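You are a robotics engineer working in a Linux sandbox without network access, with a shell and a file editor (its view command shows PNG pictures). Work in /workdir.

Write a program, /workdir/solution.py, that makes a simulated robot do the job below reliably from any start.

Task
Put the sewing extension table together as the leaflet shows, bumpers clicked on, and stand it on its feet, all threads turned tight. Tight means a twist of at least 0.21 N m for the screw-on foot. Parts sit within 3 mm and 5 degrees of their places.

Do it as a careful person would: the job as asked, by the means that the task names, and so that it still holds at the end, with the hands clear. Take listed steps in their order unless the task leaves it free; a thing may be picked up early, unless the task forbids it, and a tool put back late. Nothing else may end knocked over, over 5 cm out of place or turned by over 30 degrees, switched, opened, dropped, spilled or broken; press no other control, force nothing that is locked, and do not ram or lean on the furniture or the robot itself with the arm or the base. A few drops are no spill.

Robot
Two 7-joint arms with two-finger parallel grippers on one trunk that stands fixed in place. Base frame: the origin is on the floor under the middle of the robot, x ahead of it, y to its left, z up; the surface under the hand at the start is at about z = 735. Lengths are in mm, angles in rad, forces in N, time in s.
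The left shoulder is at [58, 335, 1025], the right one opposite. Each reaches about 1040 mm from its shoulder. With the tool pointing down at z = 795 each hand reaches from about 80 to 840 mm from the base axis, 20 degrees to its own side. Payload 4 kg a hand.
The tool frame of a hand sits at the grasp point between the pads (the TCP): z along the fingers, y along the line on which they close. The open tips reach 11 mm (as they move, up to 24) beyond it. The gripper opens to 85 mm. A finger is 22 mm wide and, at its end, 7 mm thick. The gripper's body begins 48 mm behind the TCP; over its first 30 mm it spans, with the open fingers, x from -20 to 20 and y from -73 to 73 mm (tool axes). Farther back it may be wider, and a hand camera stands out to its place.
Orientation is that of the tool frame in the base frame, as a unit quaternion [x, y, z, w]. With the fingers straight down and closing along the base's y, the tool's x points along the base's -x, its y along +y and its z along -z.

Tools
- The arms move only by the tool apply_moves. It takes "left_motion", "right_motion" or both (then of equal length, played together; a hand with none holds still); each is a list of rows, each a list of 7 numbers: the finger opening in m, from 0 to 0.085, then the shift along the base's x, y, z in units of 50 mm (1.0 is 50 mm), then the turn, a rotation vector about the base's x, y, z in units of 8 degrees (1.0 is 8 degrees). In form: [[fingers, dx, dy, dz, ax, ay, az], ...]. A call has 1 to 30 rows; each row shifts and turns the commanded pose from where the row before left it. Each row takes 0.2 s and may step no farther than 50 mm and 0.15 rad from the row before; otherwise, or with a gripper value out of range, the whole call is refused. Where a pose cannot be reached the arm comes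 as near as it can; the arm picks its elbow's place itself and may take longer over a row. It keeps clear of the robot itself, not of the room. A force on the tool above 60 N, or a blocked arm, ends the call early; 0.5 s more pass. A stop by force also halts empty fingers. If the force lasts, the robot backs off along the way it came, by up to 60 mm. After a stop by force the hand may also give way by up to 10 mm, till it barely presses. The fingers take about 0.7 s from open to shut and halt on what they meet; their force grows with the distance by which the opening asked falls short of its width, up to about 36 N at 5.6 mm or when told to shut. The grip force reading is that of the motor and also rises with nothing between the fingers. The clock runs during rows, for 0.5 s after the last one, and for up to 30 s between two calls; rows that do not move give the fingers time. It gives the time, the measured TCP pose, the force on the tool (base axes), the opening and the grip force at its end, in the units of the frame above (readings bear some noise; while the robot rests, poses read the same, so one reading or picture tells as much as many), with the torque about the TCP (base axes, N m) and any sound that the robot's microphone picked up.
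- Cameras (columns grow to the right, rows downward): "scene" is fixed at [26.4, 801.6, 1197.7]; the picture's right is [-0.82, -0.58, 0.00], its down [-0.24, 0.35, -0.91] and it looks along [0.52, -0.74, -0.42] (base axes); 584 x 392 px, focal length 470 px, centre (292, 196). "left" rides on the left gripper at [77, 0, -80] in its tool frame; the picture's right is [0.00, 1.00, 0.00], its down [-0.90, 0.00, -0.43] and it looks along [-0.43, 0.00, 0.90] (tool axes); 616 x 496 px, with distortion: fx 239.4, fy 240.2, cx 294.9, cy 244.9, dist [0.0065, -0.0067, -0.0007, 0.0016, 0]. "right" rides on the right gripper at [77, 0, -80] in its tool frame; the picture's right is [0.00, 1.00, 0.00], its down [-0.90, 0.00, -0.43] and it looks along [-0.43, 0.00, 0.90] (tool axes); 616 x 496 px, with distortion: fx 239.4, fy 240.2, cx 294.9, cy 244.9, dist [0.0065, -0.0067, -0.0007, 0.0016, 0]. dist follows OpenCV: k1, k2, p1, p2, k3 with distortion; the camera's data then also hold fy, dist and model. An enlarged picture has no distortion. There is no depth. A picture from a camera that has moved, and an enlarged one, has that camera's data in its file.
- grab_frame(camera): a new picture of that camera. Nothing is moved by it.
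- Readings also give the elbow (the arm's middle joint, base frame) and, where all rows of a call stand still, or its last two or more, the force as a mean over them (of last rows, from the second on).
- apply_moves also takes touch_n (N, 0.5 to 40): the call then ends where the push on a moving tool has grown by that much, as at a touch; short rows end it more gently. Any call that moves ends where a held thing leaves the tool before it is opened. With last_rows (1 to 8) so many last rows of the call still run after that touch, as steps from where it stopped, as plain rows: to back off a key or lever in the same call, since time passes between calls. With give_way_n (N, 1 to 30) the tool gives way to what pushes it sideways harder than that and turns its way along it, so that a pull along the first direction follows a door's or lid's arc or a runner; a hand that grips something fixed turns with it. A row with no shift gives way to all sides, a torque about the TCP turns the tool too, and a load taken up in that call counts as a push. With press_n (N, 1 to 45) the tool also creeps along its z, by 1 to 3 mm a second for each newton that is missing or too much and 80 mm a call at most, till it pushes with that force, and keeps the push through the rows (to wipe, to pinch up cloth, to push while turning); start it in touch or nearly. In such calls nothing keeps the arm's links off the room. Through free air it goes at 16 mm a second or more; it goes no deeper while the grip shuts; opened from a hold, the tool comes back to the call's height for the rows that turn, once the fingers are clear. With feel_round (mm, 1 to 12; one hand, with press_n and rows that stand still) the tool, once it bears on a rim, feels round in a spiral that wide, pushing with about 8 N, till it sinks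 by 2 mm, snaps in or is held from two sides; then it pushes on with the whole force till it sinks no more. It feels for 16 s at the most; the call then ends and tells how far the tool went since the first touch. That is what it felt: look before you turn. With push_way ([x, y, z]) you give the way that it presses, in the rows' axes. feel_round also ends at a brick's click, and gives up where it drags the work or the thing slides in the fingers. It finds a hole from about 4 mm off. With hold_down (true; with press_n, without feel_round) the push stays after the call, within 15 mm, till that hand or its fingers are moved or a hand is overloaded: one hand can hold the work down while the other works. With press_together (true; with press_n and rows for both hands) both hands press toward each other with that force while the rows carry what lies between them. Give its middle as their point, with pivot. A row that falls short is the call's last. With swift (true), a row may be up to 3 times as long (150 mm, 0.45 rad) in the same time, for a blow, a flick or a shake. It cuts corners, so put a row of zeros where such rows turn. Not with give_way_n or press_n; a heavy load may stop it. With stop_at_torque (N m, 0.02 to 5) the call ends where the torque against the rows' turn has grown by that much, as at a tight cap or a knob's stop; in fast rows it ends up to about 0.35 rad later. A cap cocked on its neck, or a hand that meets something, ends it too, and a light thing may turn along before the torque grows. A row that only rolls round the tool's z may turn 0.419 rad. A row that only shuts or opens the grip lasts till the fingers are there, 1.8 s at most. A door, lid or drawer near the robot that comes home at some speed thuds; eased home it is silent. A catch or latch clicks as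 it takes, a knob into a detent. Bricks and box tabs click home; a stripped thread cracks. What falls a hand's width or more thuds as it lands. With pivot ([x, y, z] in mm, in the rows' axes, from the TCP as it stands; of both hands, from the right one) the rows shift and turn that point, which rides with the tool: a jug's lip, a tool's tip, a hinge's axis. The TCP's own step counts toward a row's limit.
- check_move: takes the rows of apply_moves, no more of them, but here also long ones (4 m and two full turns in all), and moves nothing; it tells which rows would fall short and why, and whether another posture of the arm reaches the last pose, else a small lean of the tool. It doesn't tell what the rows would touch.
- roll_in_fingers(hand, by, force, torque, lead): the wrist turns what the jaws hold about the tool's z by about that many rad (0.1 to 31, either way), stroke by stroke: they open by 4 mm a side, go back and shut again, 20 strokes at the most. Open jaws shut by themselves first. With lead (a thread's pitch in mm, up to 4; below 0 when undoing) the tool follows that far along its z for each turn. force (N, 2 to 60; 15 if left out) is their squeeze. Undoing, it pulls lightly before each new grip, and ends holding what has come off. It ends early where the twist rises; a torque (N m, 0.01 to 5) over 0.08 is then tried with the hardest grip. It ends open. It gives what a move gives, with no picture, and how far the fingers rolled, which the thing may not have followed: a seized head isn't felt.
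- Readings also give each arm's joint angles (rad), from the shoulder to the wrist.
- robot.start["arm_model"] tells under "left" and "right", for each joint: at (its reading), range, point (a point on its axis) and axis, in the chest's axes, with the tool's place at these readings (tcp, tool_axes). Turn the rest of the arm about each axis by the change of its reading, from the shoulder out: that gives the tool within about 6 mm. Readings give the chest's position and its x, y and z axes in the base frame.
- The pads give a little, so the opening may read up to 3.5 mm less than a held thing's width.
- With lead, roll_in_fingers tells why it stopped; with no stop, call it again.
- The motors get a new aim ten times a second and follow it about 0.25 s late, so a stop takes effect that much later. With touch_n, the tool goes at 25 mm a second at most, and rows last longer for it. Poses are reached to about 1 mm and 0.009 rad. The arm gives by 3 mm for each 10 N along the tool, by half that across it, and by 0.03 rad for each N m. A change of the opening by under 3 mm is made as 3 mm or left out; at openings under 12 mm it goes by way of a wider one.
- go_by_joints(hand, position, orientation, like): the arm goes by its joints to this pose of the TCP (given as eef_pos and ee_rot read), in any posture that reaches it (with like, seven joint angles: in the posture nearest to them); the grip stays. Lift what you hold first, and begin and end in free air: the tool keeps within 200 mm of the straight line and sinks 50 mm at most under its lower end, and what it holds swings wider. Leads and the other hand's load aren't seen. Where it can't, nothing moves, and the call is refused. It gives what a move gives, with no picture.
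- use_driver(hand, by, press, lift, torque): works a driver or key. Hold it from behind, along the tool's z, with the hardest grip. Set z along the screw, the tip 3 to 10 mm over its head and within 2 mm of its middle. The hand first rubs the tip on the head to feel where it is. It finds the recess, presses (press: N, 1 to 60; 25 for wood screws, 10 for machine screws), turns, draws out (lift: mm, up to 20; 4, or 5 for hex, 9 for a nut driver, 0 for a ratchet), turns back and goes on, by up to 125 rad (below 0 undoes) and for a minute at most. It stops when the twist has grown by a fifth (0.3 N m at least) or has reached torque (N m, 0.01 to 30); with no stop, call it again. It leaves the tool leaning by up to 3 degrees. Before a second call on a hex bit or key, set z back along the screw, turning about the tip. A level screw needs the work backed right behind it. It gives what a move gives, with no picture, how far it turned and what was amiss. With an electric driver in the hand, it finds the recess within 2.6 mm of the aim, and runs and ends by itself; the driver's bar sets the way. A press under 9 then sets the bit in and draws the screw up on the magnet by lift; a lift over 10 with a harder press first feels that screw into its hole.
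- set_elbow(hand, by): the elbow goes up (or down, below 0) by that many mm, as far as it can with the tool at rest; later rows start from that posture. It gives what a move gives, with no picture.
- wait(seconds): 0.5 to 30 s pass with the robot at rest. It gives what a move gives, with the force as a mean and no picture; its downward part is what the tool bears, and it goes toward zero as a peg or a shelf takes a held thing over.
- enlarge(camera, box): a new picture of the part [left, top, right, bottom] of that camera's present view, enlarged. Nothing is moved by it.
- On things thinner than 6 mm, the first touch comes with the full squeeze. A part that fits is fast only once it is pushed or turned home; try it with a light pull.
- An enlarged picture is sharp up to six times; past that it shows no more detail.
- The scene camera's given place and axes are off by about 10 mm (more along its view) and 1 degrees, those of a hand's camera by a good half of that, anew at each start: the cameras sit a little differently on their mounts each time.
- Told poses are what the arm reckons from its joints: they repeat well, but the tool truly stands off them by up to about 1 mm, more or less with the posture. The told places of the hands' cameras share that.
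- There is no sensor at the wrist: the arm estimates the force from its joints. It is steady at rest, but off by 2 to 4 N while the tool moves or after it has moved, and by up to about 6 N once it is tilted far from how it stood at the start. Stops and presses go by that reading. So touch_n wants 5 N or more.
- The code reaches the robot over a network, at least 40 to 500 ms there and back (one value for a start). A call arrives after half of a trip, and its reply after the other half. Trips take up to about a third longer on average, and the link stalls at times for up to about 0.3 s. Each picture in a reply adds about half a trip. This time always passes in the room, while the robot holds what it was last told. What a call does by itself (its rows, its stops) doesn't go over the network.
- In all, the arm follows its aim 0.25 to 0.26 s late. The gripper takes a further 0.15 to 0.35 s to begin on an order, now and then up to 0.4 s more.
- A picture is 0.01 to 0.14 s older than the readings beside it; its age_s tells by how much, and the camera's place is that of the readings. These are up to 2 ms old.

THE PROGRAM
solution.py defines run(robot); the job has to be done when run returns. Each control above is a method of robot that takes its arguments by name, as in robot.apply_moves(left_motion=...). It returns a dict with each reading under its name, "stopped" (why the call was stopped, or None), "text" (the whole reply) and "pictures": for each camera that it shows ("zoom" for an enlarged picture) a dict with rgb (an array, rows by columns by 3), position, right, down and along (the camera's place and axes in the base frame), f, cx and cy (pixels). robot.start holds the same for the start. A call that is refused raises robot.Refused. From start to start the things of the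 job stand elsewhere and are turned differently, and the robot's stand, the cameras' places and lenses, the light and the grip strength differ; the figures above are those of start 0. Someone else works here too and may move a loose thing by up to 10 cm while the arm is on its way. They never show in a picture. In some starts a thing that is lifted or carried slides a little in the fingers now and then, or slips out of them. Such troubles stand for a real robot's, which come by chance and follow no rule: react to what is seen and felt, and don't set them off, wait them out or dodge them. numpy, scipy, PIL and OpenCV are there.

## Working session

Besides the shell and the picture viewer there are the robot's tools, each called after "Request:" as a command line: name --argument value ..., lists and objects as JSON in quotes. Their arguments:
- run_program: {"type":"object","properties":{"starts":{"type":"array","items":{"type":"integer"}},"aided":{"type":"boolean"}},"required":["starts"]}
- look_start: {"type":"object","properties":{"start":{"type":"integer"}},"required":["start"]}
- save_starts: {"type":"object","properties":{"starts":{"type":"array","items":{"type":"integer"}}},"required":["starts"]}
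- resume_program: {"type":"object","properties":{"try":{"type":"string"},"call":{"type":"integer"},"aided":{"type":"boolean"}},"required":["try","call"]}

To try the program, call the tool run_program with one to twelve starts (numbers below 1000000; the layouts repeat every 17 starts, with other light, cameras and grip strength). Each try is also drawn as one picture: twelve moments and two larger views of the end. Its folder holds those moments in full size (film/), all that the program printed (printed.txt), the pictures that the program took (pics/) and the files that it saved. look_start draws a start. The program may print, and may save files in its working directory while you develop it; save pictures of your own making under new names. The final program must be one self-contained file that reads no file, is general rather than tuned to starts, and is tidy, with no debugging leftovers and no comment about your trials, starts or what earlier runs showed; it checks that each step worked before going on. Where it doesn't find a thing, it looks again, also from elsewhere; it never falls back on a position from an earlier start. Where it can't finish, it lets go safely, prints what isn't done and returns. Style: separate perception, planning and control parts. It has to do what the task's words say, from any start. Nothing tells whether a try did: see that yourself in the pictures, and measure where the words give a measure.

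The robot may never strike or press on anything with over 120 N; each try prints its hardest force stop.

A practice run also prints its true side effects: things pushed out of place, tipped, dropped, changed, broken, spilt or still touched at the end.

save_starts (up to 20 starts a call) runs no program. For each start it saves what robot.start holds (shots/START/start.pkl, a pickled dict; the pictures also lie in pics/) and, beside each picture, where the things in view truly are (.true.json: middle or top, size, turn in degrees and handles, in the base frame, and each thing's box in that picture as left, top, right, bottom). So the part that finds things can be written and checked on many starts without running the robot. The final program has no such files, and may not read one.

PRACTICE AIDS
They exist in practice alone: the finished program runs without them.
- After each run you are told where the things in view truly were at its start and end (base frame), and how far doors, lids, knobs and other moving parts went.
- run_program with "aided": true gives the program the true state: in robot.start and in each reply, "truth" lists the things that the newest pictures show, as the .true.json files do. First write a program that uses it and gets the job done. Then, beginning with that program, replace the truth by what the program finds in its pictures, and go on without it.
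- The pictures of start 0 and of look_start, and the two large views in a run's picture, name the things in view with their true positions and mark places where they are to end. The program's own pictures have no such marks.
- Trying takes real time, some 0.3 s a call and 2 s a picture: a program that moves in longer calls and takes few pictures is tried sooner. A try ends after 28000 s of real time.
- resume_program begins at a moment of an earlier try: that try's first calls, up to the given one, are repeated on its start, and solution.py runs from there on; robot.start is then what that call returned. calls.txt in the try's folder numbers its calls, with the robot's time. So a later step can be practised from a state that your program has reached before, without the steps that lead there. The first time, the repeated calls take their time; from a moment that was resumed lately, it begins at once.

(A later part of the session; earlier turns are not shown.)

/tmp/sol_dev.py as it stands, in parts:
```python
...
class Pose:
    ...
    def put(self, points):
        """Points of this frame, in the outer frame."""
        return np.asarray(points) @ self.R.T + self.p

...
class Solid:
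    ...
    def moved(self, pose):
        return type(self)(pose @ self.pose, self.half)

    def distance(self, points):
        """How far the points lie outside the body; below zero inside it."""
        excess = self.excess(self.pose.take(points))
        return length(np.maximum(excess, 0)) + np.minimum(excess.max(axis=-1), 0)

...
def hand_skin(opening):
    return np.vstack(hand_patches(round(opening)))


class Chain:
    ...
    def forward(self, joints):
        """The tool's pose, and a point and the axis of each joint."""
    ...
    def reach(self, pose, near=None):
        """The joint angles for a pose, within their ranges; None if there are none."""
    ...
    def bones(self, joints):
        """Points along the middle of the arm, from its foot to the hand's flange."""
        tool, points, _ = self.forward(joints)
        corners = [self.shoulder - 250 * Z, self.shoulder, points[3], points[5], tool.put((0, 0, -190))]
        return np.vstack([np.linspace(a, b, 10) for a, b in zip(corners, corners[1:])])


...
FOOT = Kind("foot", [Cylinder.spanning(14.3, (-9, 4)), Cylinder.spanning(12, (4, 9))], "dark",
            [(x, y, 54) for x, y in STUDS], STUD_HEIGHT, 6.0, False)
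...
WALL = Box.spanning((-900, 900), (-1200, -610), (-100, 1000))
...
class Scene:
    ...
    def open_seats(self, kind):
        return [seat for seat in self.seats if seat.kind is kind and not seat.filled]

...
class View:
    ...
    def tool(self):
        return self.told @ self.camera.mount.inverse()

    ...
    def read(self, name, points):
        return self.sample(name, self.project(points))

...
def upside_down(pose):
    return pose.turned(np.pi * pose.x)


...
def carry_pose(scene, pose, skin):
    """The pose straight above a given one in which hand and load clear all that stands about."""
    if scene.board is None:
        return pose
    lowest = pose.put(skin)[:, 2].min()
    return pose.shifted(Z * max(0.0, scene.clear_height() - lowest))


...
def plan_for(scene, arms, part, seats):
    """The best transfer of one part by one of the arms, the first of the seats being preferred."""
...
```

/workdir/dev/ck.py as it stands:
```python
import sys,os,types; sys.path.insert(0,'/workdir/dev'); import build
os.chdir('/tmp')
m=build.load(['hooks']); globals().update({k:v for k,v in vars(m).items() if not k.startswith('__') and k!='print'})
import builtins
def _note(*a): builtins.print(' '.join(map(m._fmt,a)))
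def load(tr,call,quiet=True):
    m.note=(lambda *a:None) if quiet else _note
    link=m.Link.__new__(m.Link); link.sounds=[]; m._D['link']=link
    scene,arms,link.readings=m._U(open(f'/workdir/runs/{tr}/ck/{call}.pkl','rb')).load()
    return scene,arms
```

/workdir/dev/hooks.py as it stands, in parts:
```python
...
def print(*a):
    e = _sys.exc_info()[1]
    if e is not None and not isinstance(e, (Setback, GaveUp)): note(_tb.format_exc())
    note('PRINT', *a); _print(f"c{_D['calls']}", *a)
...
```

View /workdir/runs/033_start402/film.png

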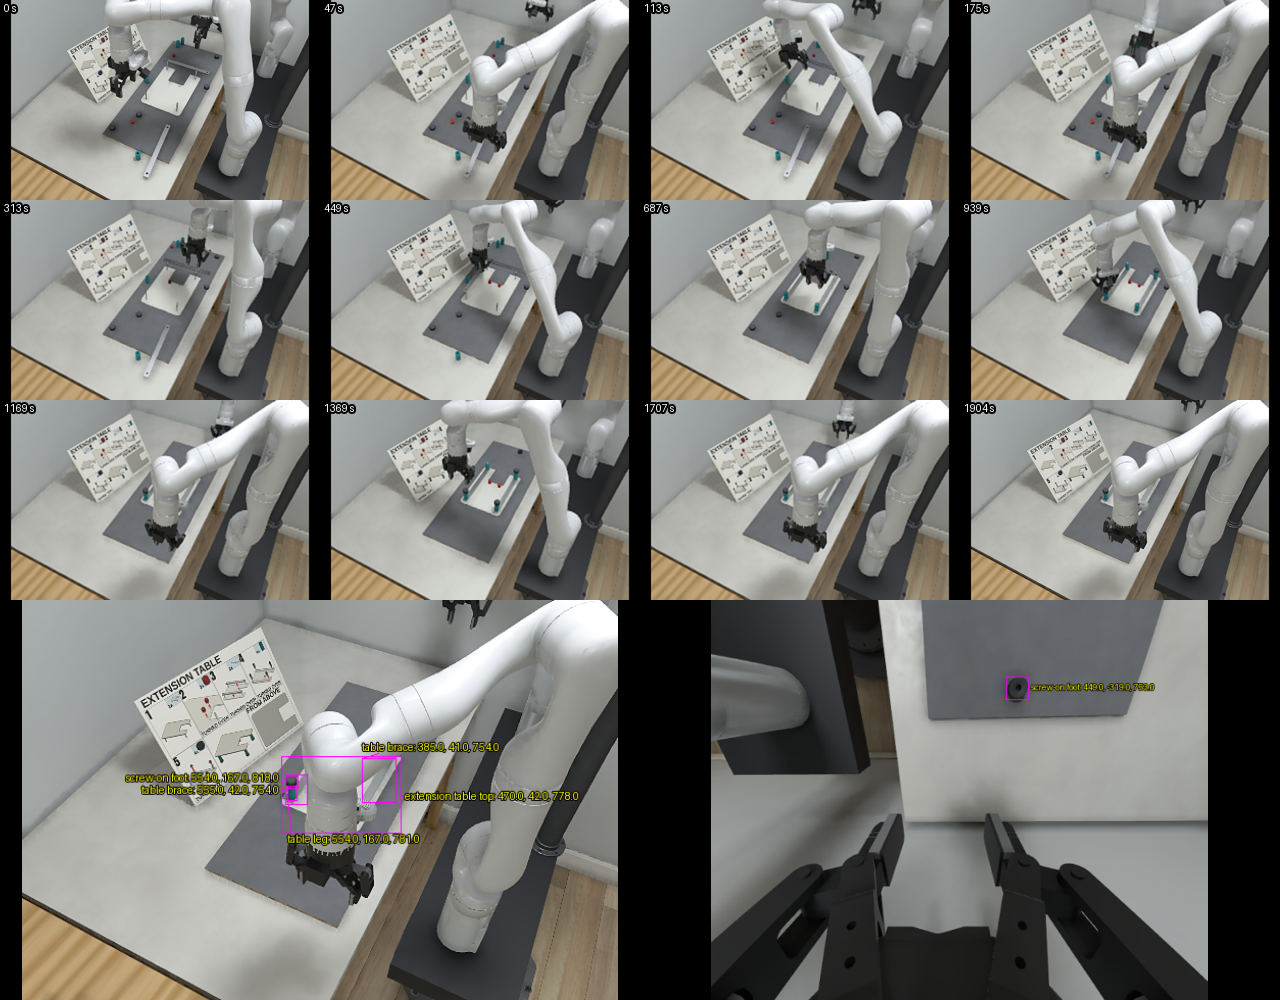

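```bash
cd /workdir && cat > /tmp/p402.py <<'EOF'
exec(open('/workdir/dev/ck.py').read())
np.set_printoptions(precision=2,suppress=True)
scene,arms=load('033_start402',586)
print(scene.board.p, scene.board.x)
part=scene.loose[0]; part.pose=upside_down(part.pose)
t=plan_for(scene,arms,part,scene.open_seats(FOOT))
g=t.grip; print(t.arm.side,g.tool.p,g.tool.z,g.tool.x,g.turns_left)
ch=t.arm.chain
for pose in (g.tool,carry_pose(scene,g.tool,hand_skin(g.opening))):
    q=ch.reach(pose); b=ch.bones(q); print(q,'min y of bones',b[:,1].min(),'wall gap bones',WALL.moved(scene.board).distance(b).min(),'hand',WALL.moved(scene.board).distance(pose.put(hand_skin(g.opening))).min())
    print(ch.forward(q)[1].round())
EOF
python3 /tmp/p402.py; cat dev/src/35_lookouts.py; grep -n "bones\|keep_off\|arm_gap\|\.reach(" dev/src/*.py | cut -c1-170; grep -l "blocked" runs/0[23]*/log.txt
```

```text
[469.9   39.27 744.05] [1.   0.01 0.  ]
right [ 453.7  -332.29  768.8 ] [-0.3   0.73 -0.62] [-0.24  0.57  0.79] 1
[-0.44  1.07  0.    1.51 -0.57  1.36  2.77] min y of bones -557.6721724691029 wall gap bones 12.184683608820478 hand 37.983346775256564
[[  60. -330.  896.]
 [  58. -335. 1024.]
 [ 222. -419. 1125.]
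 [ 392. -492. 1225.]
 [ 496. -534. 1049.]
 [ 547. -558.  959.]
 [ 497. -436.  856.]]
[-0.44  0.88  0.    1.52 -0.56  1.51  2.67] min y of bones -557.6778049659493 wall gap bones 12.178918120180924 hand 37.98334703538069
[[  60. -330.  896.]
 [  58. -335. 1024.]
 [ 202. -410. 1158.]
 [ 351. -473. 1292.]
 [ 482. -527. 1139.]
 [ 547. -558. 1061.]
 [ 497. -436.  958.]]
# ======================================================================================
# Planning: where to look from
# ======================================================================================

NEAREST_LOOKOUT = 245.0     # to the robot's trunk


def roomy_posture(router, pose):
    """The arm's joint angles in a pose, if it has room there; otherwise None."""
    joints = router.arm.chain.reach(pose)
    return joints if joints is not None and router.room(joints) > 20 else None


def survey_poses(scene, arm, middle, span):
    """Poses in two rows, `span` before and behind the middle, from which a camera covers its half of the work area."""
    side, router = np.sign(arm.chain.shoulder[1]), Router(scene, arm)
    near = max(-span, NEAREST_LOOKOUT - middle[0])
    places = [(near, 405, 12), (span, 405, 12), (span, 205, 0), (near, 205, 0), (near, 5, 0), (span, 5, 0)]
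    poses = [downward(middle + (x, side * y, 0), -side * Y).turned(side * lean * DEG * X) for x, y, lean in places]
    return [pose for pose in poses if roomy_posture(router, pose) is not None]


def calibration_poses(scene, arm):
    """Poses that show the top from many sides, in the order of the wrist's roll."""
    router, options = Router(scene, arm), []
    for facing, lean in itertools.product(circle(12), (0 * X, X, -X, Y, -Y)):
        frame = axes(-Z, facing) @ turn(20 * DEG * lean)
        pose = Pose(scene.top.p - frame @ (265 * unit(Z - 0.12 * X) + arm.camera.mount.p), frame)
        joints = roomy_posture(router, pose)
        if joints is not None:
            options.append((pose, joints))
    chosen = options[len(options) // 2:][:1]
    while len(chosen) < min(8, len(options)):
        chosen.append(max(options, key=lambda new: min(
            length(new[0].x - old.x) + 2.5 * length(new[0].z - old.z) for old, _ in chosen)))
    return [pose for pose, _ in sorted(chosen, key=lambda option: option[1][6])]


def plan_lookouts(scene, arm, transfer):
    """Three poses in a row that show a loose part from close by; None if there are none."""
    part, berths, options = transfer.part, Berths(scene, arm), []
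    above = level(part.pose.p) + (scene.clear_height() + tip_reach(30)) * Z
    inward = unit(level(arm.chain.shoulder - above)) * np.sign(length(level(arm.chain.shoulder - above)) - EASY_RADIUS)
    grip_facing = unit(np.cross(Z, transfer.grip.tool.y))
    for angle, pull in itertools.product(np.arange(12) * 30 * DEG, (0, 30, 60, 90)):
        middle = downward(above + pull * inward, turn(angle * Z) @ grip_facing)
        seen = middle.take(part.pose.p)
        if -10 < seen[0] < 100:
            options.append((min(angle, 2 * np.pi - angle) + pull / 40, middle))
    for width, (_, middle) in itertools.product((60, 25), sorted(options, key=lambda option: option[0])):
        poses = [middle.shifted(shift * middle.y) for shift in (width, -width, 0)]
        postures = [berths.posture(pose) for pose in poses]
        if (all(berths.cost(pose, transfer.grip.opening) < np.inf for pose in poses)
                and np.ptp(postures, axis=0).max() < 1):
            return poses
    return None
dev/src/12_robot_model.py:111:    def bones(self, joints):
dev/src/14_parts.py:149:    def keep_off(self):
dev/src/30_routes.py:32:def arm_gap(arm, joints, other_joints):
dev/src/30_routes.py:37:        return np.vstack([chain.bones(posture), hand])
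dev/src/30_routes.py:52:            self.walls += scene.keep_off() + scene.surfaces() + scene.things()
dev/src/30_routes.py:56:        return min(gap(self.walls, tool.put(self.skin)), arm_gap(self.arm, joints, self.arm.other.joints))
dev/src/30_routes.py:84:            via = chain.reach(tool.shifted(rise * Z + pull * inward), middle)
dev/src/34_transfers.py:29:        self.things, self.surfaces = scene.things(but) + scene.keep_off() + [TRUNK], scene.surfaces()
dev/src/34_transfers.py:30:        self.other_joints = arm.other.chain.reach(park_pose(scene, arm.other)) if other_joints is None else other_joints
dev/src/34_transfers.py:35:        low = chain.reach(tool)
dev/src/34_transfers.py:36:        high = None if low is None else chain.reach(carry_pose(self.scene, tool, hand_skin(30)))
dev/src/34_transfers.py:39:        return high if min(arm_gap(self.arm, joints, self.other_joints) for joints in (low, high)) > 15 else None
dev/src/34_transfers.py:79:        rolls = {tool: free_roll(berths, tool, transfer.arm.chain.reach(tool), grip.opening) for tool in tools}
dev/src/34_transfers.py:87:    room = clearance(scene.things(but=transfer.part) + scene.keep_off(), grid + 10 * Z)
dev/src/34_transfers.py:201:    points, things = part.pose.put(part.kind.skin), scene.things(but=part) + scene.keep_off()
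dev/src/35_lookouts.py:10:    joints = router.arm.chain.reach(pose)
dev/src/36_strokes.py:35:                or arm_gap(arm, joints + sense * roll * np.eye(7)[6], berths.other_joints) < 15):
dev/src/36_strokes.py:83:        berths = Berths(scene, arm, other_joints=arm.other.chain.reach(hold))
dev/src/36_strokes.py:87:                joints = arm.chain.reach(tool)
dev/src/36_strokes.py:89:                room = arm_gap(arm, joints, berths.other_joints)
dev/src/38_hauls.py:88:    parked, walls = arm.other.chain.reach(park_pose(scene, arm.other)), scene.keep_off() + [TRUNK]
dev/src/38_hauls.py:91:        joints = arm.chain.reach(tool, postures[-1] if postures else None)
dev/src/38_hauls.py:95:        bones, hand = arm.chain.bones(joints)[20:], tool.put(skin)
dev/src/38_hauls.py:96:        room = min(room, gap(walls, hand, room), arm_gap(arm, joints, parked), 2 * gap(scene.ground(), hand),
dev/src/38_hauls.py:97:                   gap(walls[:-1] + scene.ground() + placed(TOP_SOLIDS, top), bones, 200) - ARM_RADIUS)
dev/src/38_hauls.py:111:    return all(gap(scene.keep_off(), top.put(TABLE_SKIN)) > 4 for top in path[::3] + path[-1:])
dev/src/40_arms.py:128:    goal = arm.chain.reach(pose)
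runs/033_start402/log.txt
```

```bash
cd /workdir && cat dev/src/36_strokes.py dev/src/38_hauls.py; grep -n "def gap" -A16 dev/src/10_geometry.py; grep -n "def clearance" -A6 dev/src/10_geometry.py
```

```text
# ======================================================================================
# Planning: pressing and screwing
# ======================================================================================

PITCH = 1.25
ROLL_STEP = 0.15
ROLLING_OPENING = FOOT.width + 8
CAGE_OPENING = FOOT.width + 3
LEAST_HOLD_DISTANCE = 240.0
LAST_STROKE = 1.4


def over_bumper(scene, seat, facing):
    """The tool's pose with the finger tips a little above a bumper that is still to be pressed on."""
    return downward(scene.top.put(seat.pose.p) + Z * (BUMPER.height / 2 + BUMPER.drive + 6 + tip_reach(0)), facing)


def plan_pressing(scene, arms, seat):
    """The arm that is best able to press a bumper, and where its camera is to point; both None if neither is."""
    for arm in sorted(arms, key=lambda arm: strain(arm, scene.top.put(seat.pose.p))):
        tool = Berths(scene, arm).best([over_bumper(scene, seat, facing) for facing in circle(12)], BUMPER.width)
        if tool is not None:
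            return arm, tool.x
    return None, None


def free_roll(berths, tool, joints, opening):
    """How far the tool can roll clockwise from a pose by its last joint."""
    arm = berths.arm
    sense = np.sign(arm.chain.forward(joints)[2][6] @ tool.z)
    most = arm.chain.high[6] - joints[6] if sense > 0 else joints[6] - arm.chain.low[6]
    for roll in np.arange(0, most, 2 * ROLL_STEP):
        points = tool.turned(roll * tool.z).put(hand_skin(opening))
        if (gap(berths.things, points) < 2
                or arm_gap(arm, joints + sense * roll * np.eye(7)[6], berths.other_joints) < 15):
            return max(roll - 2 * ROLL_STEP, 0.0)
    return most


def over_foot(scene, seat, facing):
    """The tool's pose round a foot on its stud, with the pads reaching past its underside."""
    return downward(scene.top.put(seat.pose.p) + Z * (tip_reach(FOOT.width) - FOOT.height / 2 - 1), facing)


@dataclass
class Screwing:
    """One hand turns a foot while the other keeps the top from turning along."""

    arm: "Arm"
    facing: np.ndarray      # where the turning hand's camera points at the start of a stroke, in the top's frame
    stroke: float
    held: Seat
    held_facing: np.ndarray

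    @property
    def last_start(self):
        """How far into a stroke the tightening begins.

        A foot that slips in the fingers walks along the pads. So these lie along the line to the other hand,
        which keeps the top from following.
        """
        along = np.arctan2(np.cross(self.held_facing, self.facing)[2], self.held_facing @ self.facing) % np.pi
        wanted = along - LAST_STROKE / 2 + np.pi * np.arange(-1, 3)
        possible = np.clip(wanted, 0.1, self.stroke - LAST_STROKE)
        return possible[np.argmin(abs(possible - wanted) - 1e-3 * possible)]

    @property
    def last_facing(self):
        return turn(-self.last_start * Z) @ self.facing


def plan_screwing(scene, arms, seat):
    """The best way to screw a foot home; None if there is none."""
    options = []
    for arm, held, sign in itertools.product(arms, scene.seats, (-1, 1)):
        away = held.pose.p - seat.pose.p
        if held.kind is not FOOT or length(away) < LEAST_HOLD_DISTANCE:
            continue
        hold = over_foot(scene, held, sign * scene.top.R @ away)
        hold_berths = Berths(scene, arm.other)
        if hold_berths.cost(hold, FOOT.width + 2 * SLACKS[0]) == np.inf:
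            continue
        berths = Berths(scene, arm, other_joints=arm.other.chain.reach(hold))
        for facing in circle(24):
            tool = over_foot(scene, seat, scene.top.R @ facing)
            if berths.cost(tool, ROLLING_OPENING) < np.inf:
                joints = arm.chain.reach(tool)
                stroke = free_roll(berths, tool, joints, ROLLING_OPENING) - 0.3
                room = arm_gap(arm, joints, berths.other_joints)
                cost = -stroke - min(room, 100) / 50 + (strain(arm, tool.p) + strain(arm.other, hold.p)) / 200
                options.append((cost, Screwing(arm, facing, stroke, held, sign * unit(away))))
    options = [option for option in options if option[1].stroke > LAST_STROKE + 0.1]
    return min(options, key=lambda option: option[0])[1] if options else None
# ======================================================================================
# Planning: turning the table over
# ======================================================================================
# The table is dragged to where there is room, tipped on to a long side, and tipped again on to its feet.

SIDE_LEAN = 99.1 * DEG      # on a long side, it rests on the top's edge and on two feet
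BACK_OFF = 60.0             # the straight way in to a grip and out of it
TABLE_PARTS = [Part(seat.kind, seat.pose) for seat in Scene().seats]
TABLE_SKIN = np.vstack([solid.skin(25) for solid in TOP_SOLIDS]
                       + [part.pose.put(FOOT.skin) for part in TABLE_PARTS if part.kind is FOOT])


@dataclass
class Haul:
    """One hand moves the table by a leg or a brace."""

    arm: "Arm"
    tool: Pose          # in the top's frame
    width: float
    path: list          # the poses of the top

    @property
    def opening(self):
        return self.width + 2 * SLACKS[0]

    def tools(self):
        return [top @ self.tool for top in self.path]


def backed_off(tool, distance=BACK_OFF):
    return tool.shifted(-distance * tool.z)


def table_solids(but=None):
    return TOP_SOLIDS + [solid for part in TABLE_PARTS if part is not but for solid in part.solids()]


def rolled(top, way, angle):
    """The poses through which the table rolls over its edges toward a level direction."""
    count, floor, path = int(angle / (2 * DEG)) + 1, top.put(TABLE_SKIN)[:, 2].min(), [top]
    step = np.cross(Z, way) * angle / count
    for _ in range(count):
        edge = TABLE_SKIN[path[-1].turned(step / 2).put(TABLE_SKIN)[:, 2].argmin()]
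        pose = path[-1].turned(step, about=path[-1].put(edge))
        path.append(pose.shifted(Z * (floor - pose.put(TABLE_SKIN)[:, 2].min())))
    return path


def slid(start, end):
    """The poses through which the table slides and turns between two poses."""
    shift, vector = end.p - start.p, turn_of(end.R @ start.R.T)
    count = int(max(length(shift) / 8, length(vector) / (2.5 * DEG))) + 1
    return [start.shifted(share * shift).turned(share * vector) for share in np.linspace(0, 1, count + 1)]


@functools.lru_cache(maxsize=None)
def corner_grips(side):
    """Tool poses in the top's frame that take a leg or a foot of one long side from outside, with their widths."""
    grips, slopes = [], {LEG: (-26, -20, -14, 30, 37), FOOT: (50, 60, 68, 76, 84)}
    for part in (part for part in TABLE_PARTS if part.kind in slopes and side * part.pose.p[1] > 0):
        others, width = table_solids(but=part), part.kind.width
        for slope, sign in itertools.product(np.array(slopes[part.kind]) * DEG, (-1, 1)):
            frame = axes(-side * np.cos(slope) * Y - np.sin(slope) * Z, sign * Z)
            middles = part.pose.p + np.outer(spread(-8, 8, 1) if part.kind is LEG else [-2.5], Z)
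            tools = [Pose(middle - 14 * frame[:, 2], frame) for middle in middles]
            rooms = [min([gap(others, tool.put(hand_skin(width)))]
                         + [gap(others, backed_off(tool, back).put(hand_skin(width + 2 * SLACKS[0])))
                            for back in (0, 15, 30)]) for tool in tools]
            if max(rooms) > 2:
                grips.append((tools[int(np.argmax(rooms))], width))
    return grips


def brace_grips():
    """Tool poses in the top's frame that take a brace from above."""
    return [downward(part.pose.p + (tip_reach(BRACE.width) - 2) * Z, facing)
            for part in TABLE_PARTS if part.kind is BRACE for facing in (X, -X)]


def haul_cost(scene, haul):
    """How awkward a haul is for its arm; infinite if the arm cannot do it with room to spare."""
    arm, tools, skin = haul.arm, haul.tools(), hand_skin(haul.opening)
    first, last = backed_off(tools[0]), backed_off(tools[-1])
    way = ([(carry_pose(Scene(scene.board, haul.path[0]), first, skin), haul.path[0]), (first, haul.path[0])]
           + list(zip(tools, haul.path))[:-1:4]
           + [(tools[-1], haul.path[-1]), (last, haul.path[-1]),
              (carry_pose(Scene(scene.board, haul.path[-1]), last, skin), haul.path[-1])])
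    parked, walls = arm.other.chain.reach(park_pose(scene, arm.other)), scene.keep_off() + [TRUNK]
    postures, room = [], 60.0
    for tool, top in way:
        joints = arm.chain.reach(tool, postures[-1] if postures else None)
        if joints is None or (postures and abs(joints - postures[-1]).max() > 0.8):
            return np.inf
        postures.append(joints)
        bones, hand = arm.chain.bones(joints)[20:], tool.put(skin)
        room = min(room, gap(walls, hand, room), arm_gap(arm, joints, parked), 2 * gap(scene.ground(), hand),
                   gap(walls[:-1] + scene.ground() + placed(TOP_SOLIDS, top), bones, 200) - ARM_RADIUS)
        if room < 8:
            return np.inf
    margin = min((postures - arm.chain.low).min(), (arm.chain.high - postures).min())
    swings = 0.3 * abs(np.diff(postures, axis=0)).sum() + 0.1 * abs(postures[0] - arm.joints).max()
    return 30 / room + 0.2 / (margin + 0.02) + swings


def best_haul(scene, hauls):
    """The least awkward of some hauls, with its cost."""
    return min(((haul_cost(scene, haul), haul) for haul in hauls), key=lambda option: option[0], default=(np.inf, None))


def has_room(scene, path):
    return all(gap(scene.keep_off(), top.put(TABLE_SKIN)) > 4 for top in path[::3] + path[-1:])


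def is_on_board(scene, top, margin):
    """Whether the table's feet are over the board, with some to spare."""
    feet = scene.board.take(top.put([part.pose.p for part in TABLE_PARTS if part.kind is FOOT]))
    return np.all(abs(feet[:, :2]) < BOARD_HALF - margin)


def plan_tipping(scene, arms, top, way, angle):
    """The best haul that tips the table toward a direction, with its cost."""
    path = rolled(top, way, angle)
    if not (has_room(scene, path) and is_on_board(scene, path[-1], 12)):
        return np.inf, None
    side = -1 if is_on_its_face(top) and top.y @ way > 0 or top.y[2] < -0.5 else 1
    return best_haul(scene, [Haul(arm, *grip, path) for arm in arms for grip in corner_grips(side)])


def plan_from_face(scene, arms, top):
    """The first of the two hauls that turn over a table which lies on its face, with the cost of both."""
    options = [(np.inf, None)]
    for way in (top.y, -top.y):
        on_side = rolled(top, way, SIDE_LEAN)[-1]
        cost = plan_tipping(scene, arms, on_side, way, np.pi - SIDE_LEAN)[0]
        if cost < np.inf:
            first_cost, haul = plan_tipping(scene, arms, top, way, SIDE_LEAN)
            options.append((cost + first_cost, haul))
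    return min(options, key=lambda option: option[0])


def plan_dragging(scene, arms):
    """A haul that drags the table to, or toward, a place where it can be turned over; None if there is none."""
    places = [scene.board @ Pose((x, y, PLATE)) for x in (-18, 0, 18) for y in (-15, -50, -100, -160)]
    costs = [plan_from_face(scene, arms, place)[0] for place in places]
    note("places", np.array(costs))
    if min(costs) == np.inf:
        return None
    place = places[int(np.argmin(costs))]
    paths = [slid(scene.top, goal) for goal in (place, place.turned(np.pi * Z))]
    for share in (1, 0.7, 0.4):
        parts = [path[:int(share * len(path)) + 1] for path in paths if len(path) < min(map(len, paths)) + 15]
        cost, haul = best_haul(scene, [Haul(arm, tool, BRACE.width, path) for path in parts if has_room(scene, path)
                                       for arm in arms for tool in brace_grips()])
        if cost < np.inf:
            return haul
    return None


def plan_haul(scene, arms):
    """The next haul toward standing the table on its feet; None if there is none."""
    if is_on_its_face(scene.top):
        cost, haul = plan_from_face(scene, arms, scene.top)
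        return haul if cost < np.inf else plan_dragging(scene, arms)
    onward = unit(level(scene.top.z))
    for way, angle in ((onward, np.pi - SIDE_LEAN), (-onward, SIDE_LEAN)):
        cost, haul = plan_tipping(scene, arms, scene.top, way, angle)
        if cost < np.inf:
            return haul
    return None
183:def gap(solids, points, enough=30.0):
184-    """The least distance between solids and points, counted up to `enough`."""
185-    centre = (points.min(axis=0) + points.max(axis=0)) / 2
186-    radius = length(points - centre).max()
187-    for solid in solids:
188-        if solid.distance(centre) - radius < enough:
189-            enough = min(enough, solid.distance(points).min())
190-    return enough
178:def clearance(solids, points):
179-    """How far each point lies from the nearest of the solids."""
180-    return np.min([solid.distance(points) for solid in solids], axis=0)
181-
182-
183-def gap(solids, points, enough=30.0):
184-    """The least distance between solids and points, counted up to `enough`."""
```

```bash
cd /workdir; ls dev dev/src; wc -l dev/src/*.py; cat dev/src/30_routes.py
```

```text
dev:
__pycache__
base.py
build.py
ck.py
collect.py
data.py
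do_brace.py
do_fallbacks.py
do_go.py
do_look.py
do_lower.py
do_refind.py
drops.json
drops.py
ed.py
fake.py
final.py
final_027.py
geom0.py
geom1.py
geom2.py
hand.py
hooks.py
kin0.py
lg.sh
lint.py
resume.json
room.py
runs.py
seg.sh
src
src_027
vis0.py
x1.py
x2.py
x3.py
x4.npy
x5.py
xlib.py

dev/src:
00_head.py
10_geometry.py
12_robot_model.py
14_parts.py
20_views.py
22_fitting.py
24_searching.py
26_locating.py
30_routes.py
32_grips.py
34_transfers.py
35_lookouts.py
36_strokes.py
38_hauls.py
40_arms.py
42_looking.py
44_handling.py
46_screwing.py
48_turning.py
50_job.py
    26 dev/src/00_head.py
   190 dev/src/10_geometry.py
   115 dev/src/12_robot_model.py
   157 dev/src/14_parts.py
   113 dev/src/20_views.py
   226 dev/src/22_fitting.py
   179 dev/src/24_searching.py
   138 dev/src/26_locating.py
    90 dev/src/30_routes.py
   128 dev/src/32_grips.py
   241 dev/src/34_transfers.py
    56 dev/src/35_lookouts.py
    93 dev/src/36_strokes.py
   169 dev/src/38_hauls.py
   151 dev/src/40_arms.py
   164 dev/src/42_looking.py
   240 dev/src/44_handling.py
   113 dev/src/46_screwing.py
    54 dev/src/48_turning.py
   127 dev/src/50_job.py
  2770 total
# ======================================================================================
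# Planning: room and routes
# ======================================================================================

LOOKOUT_HEIGHT = BENCH_HEIGHT + 265
TRUNK = Box.spanning((-150, 120), (-280, 280), (0, 1100))


def downward(point, facing):
    """A tool pose with the fingers straight down and the camera toward `facing`."""
    return Pose(point, axes(-Z, facing))


def park_pose(scene, arm):
    """Where a hand waits: drawn in, and swung aside as far as the wall on the right allows."""
    if arm.side == "left":
        bearing, facing = 40 * DEG, -Y
    else:
        spare = 0.0 if scene.board is None else WALL.moved(scene.board).distance(arm.chain.shoulder + 290 * X)
        bearing, facing = -np.clip((spare - 160) / 290, 0, 0.6), Y
    return downward(level(arm.chain.shoulder) + 290 * heading(bearing) + (LOOKOUT_HEIGHT + 20) * Z, facing)


def carry_pose(scene, pose, skin):
    """The pose straight above a given one in which hand and load clear all that stands about."""
    if scene.board is None:
        return pose
    lowest = pose.put(skin)[:, 2].min()
    return pose.shifted(Z * max(0.0, scene.clear_height() - lowest))


def arm_gap(arm, joints, other_joints):
    """The room between the two arms, hands and cameras included."""
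    def balls(chain, posture):
        hand = chain.forward(posture)[0].put([(0, 0, -20), (0, 30, -75), (0, -30, -75), (0, 0, -140),
                                              (55, 0, -108), (35, 0, -180)])
        return np.vstack([chain.bones(posture), hand])
    mine, theirs = balls(arm.chain, joints), balls(arm.other.chain, other_joints)
    return length(mine[:, None] - theirs).min() - 2 * ARM_RADIUS


class Router:
    """Finds ways through free air for one arm, with what it holds."""

    def __init__(self, scene, arm):
        self.scene, self.arm = scene, arm
        self.skin = arm.skin()
        self.walls = [TRUNK]
        if scene.board is None:
            self.walls.append(Box.spanning((150, 1500), (-1500, 1500), (0, BENCH_HEIGHT + 190)))
        else:
            self.walls += scene.keep_off() + scene.surfaces() + scene.things()

    def room(self, joints):
        tool = self.arm.chain.forward(joints)[0]
        return min(gap(self.walls, tool.put(self.skin)), arm_gap(self.arm, joints, self.arm.other.joints))

    def is_clear(self, start, end, need):
        count = int(abs(end - start) @ (40, 40, 10, 30, 15, 15, 8)) + 3
        return all(self.room(joints) > need for joints in np.linspace(start, end, count)[1:-1])

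    def stages(self, start, end, stray=100.0):
        """Splits a swing into stages in which the tool keeps near a straight line."""
        path = np.array([self.arm.chain.forward(joints)[0].p for joints in np.linspace(start, end, 7)])
        sag = path[[0, -1], 2].min() - path[:, 2].min()
        if max(length(path - np.linspace(path[0], path[-1], 7)).max(), 4 * sag) < stray:
            return [end]
        middle = (start + end) / 2
        return self.stages(start, middle, stray) + self.stages(middle, end, stray)

    def route(self, start, end, need=None, depth=2):
        """Postures that lead from start to end with room to spare; None if none is found."""
        chain = self.arm.chain
        if need is None:
            need = min(12.0, self.room(start) - 2, self.room(end) - 2)
        if self.is_clear(start, end, need):
            return self.stages(start, end)
        if depth == 0:
            return None
        middle = (start + end) / 2
        tool = chain.forward(middle)[0]
        inward = unit(level(chain.shoulder + 380 * X - tool.p))
        for rise, pull in ((30, 0), (30, 60), (90, 0), (90, 120), (160, 160)):
            via = chain.reach(tool.shifted(rise * Z + pull * inward), middle)
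            if via is not None and self.room(via) > need:
                first = self.route(start, via, need, depth - 1)
                second = first and self.route(via, end, need, depth - 1)
                if second:
                    return first + second
        return None
```

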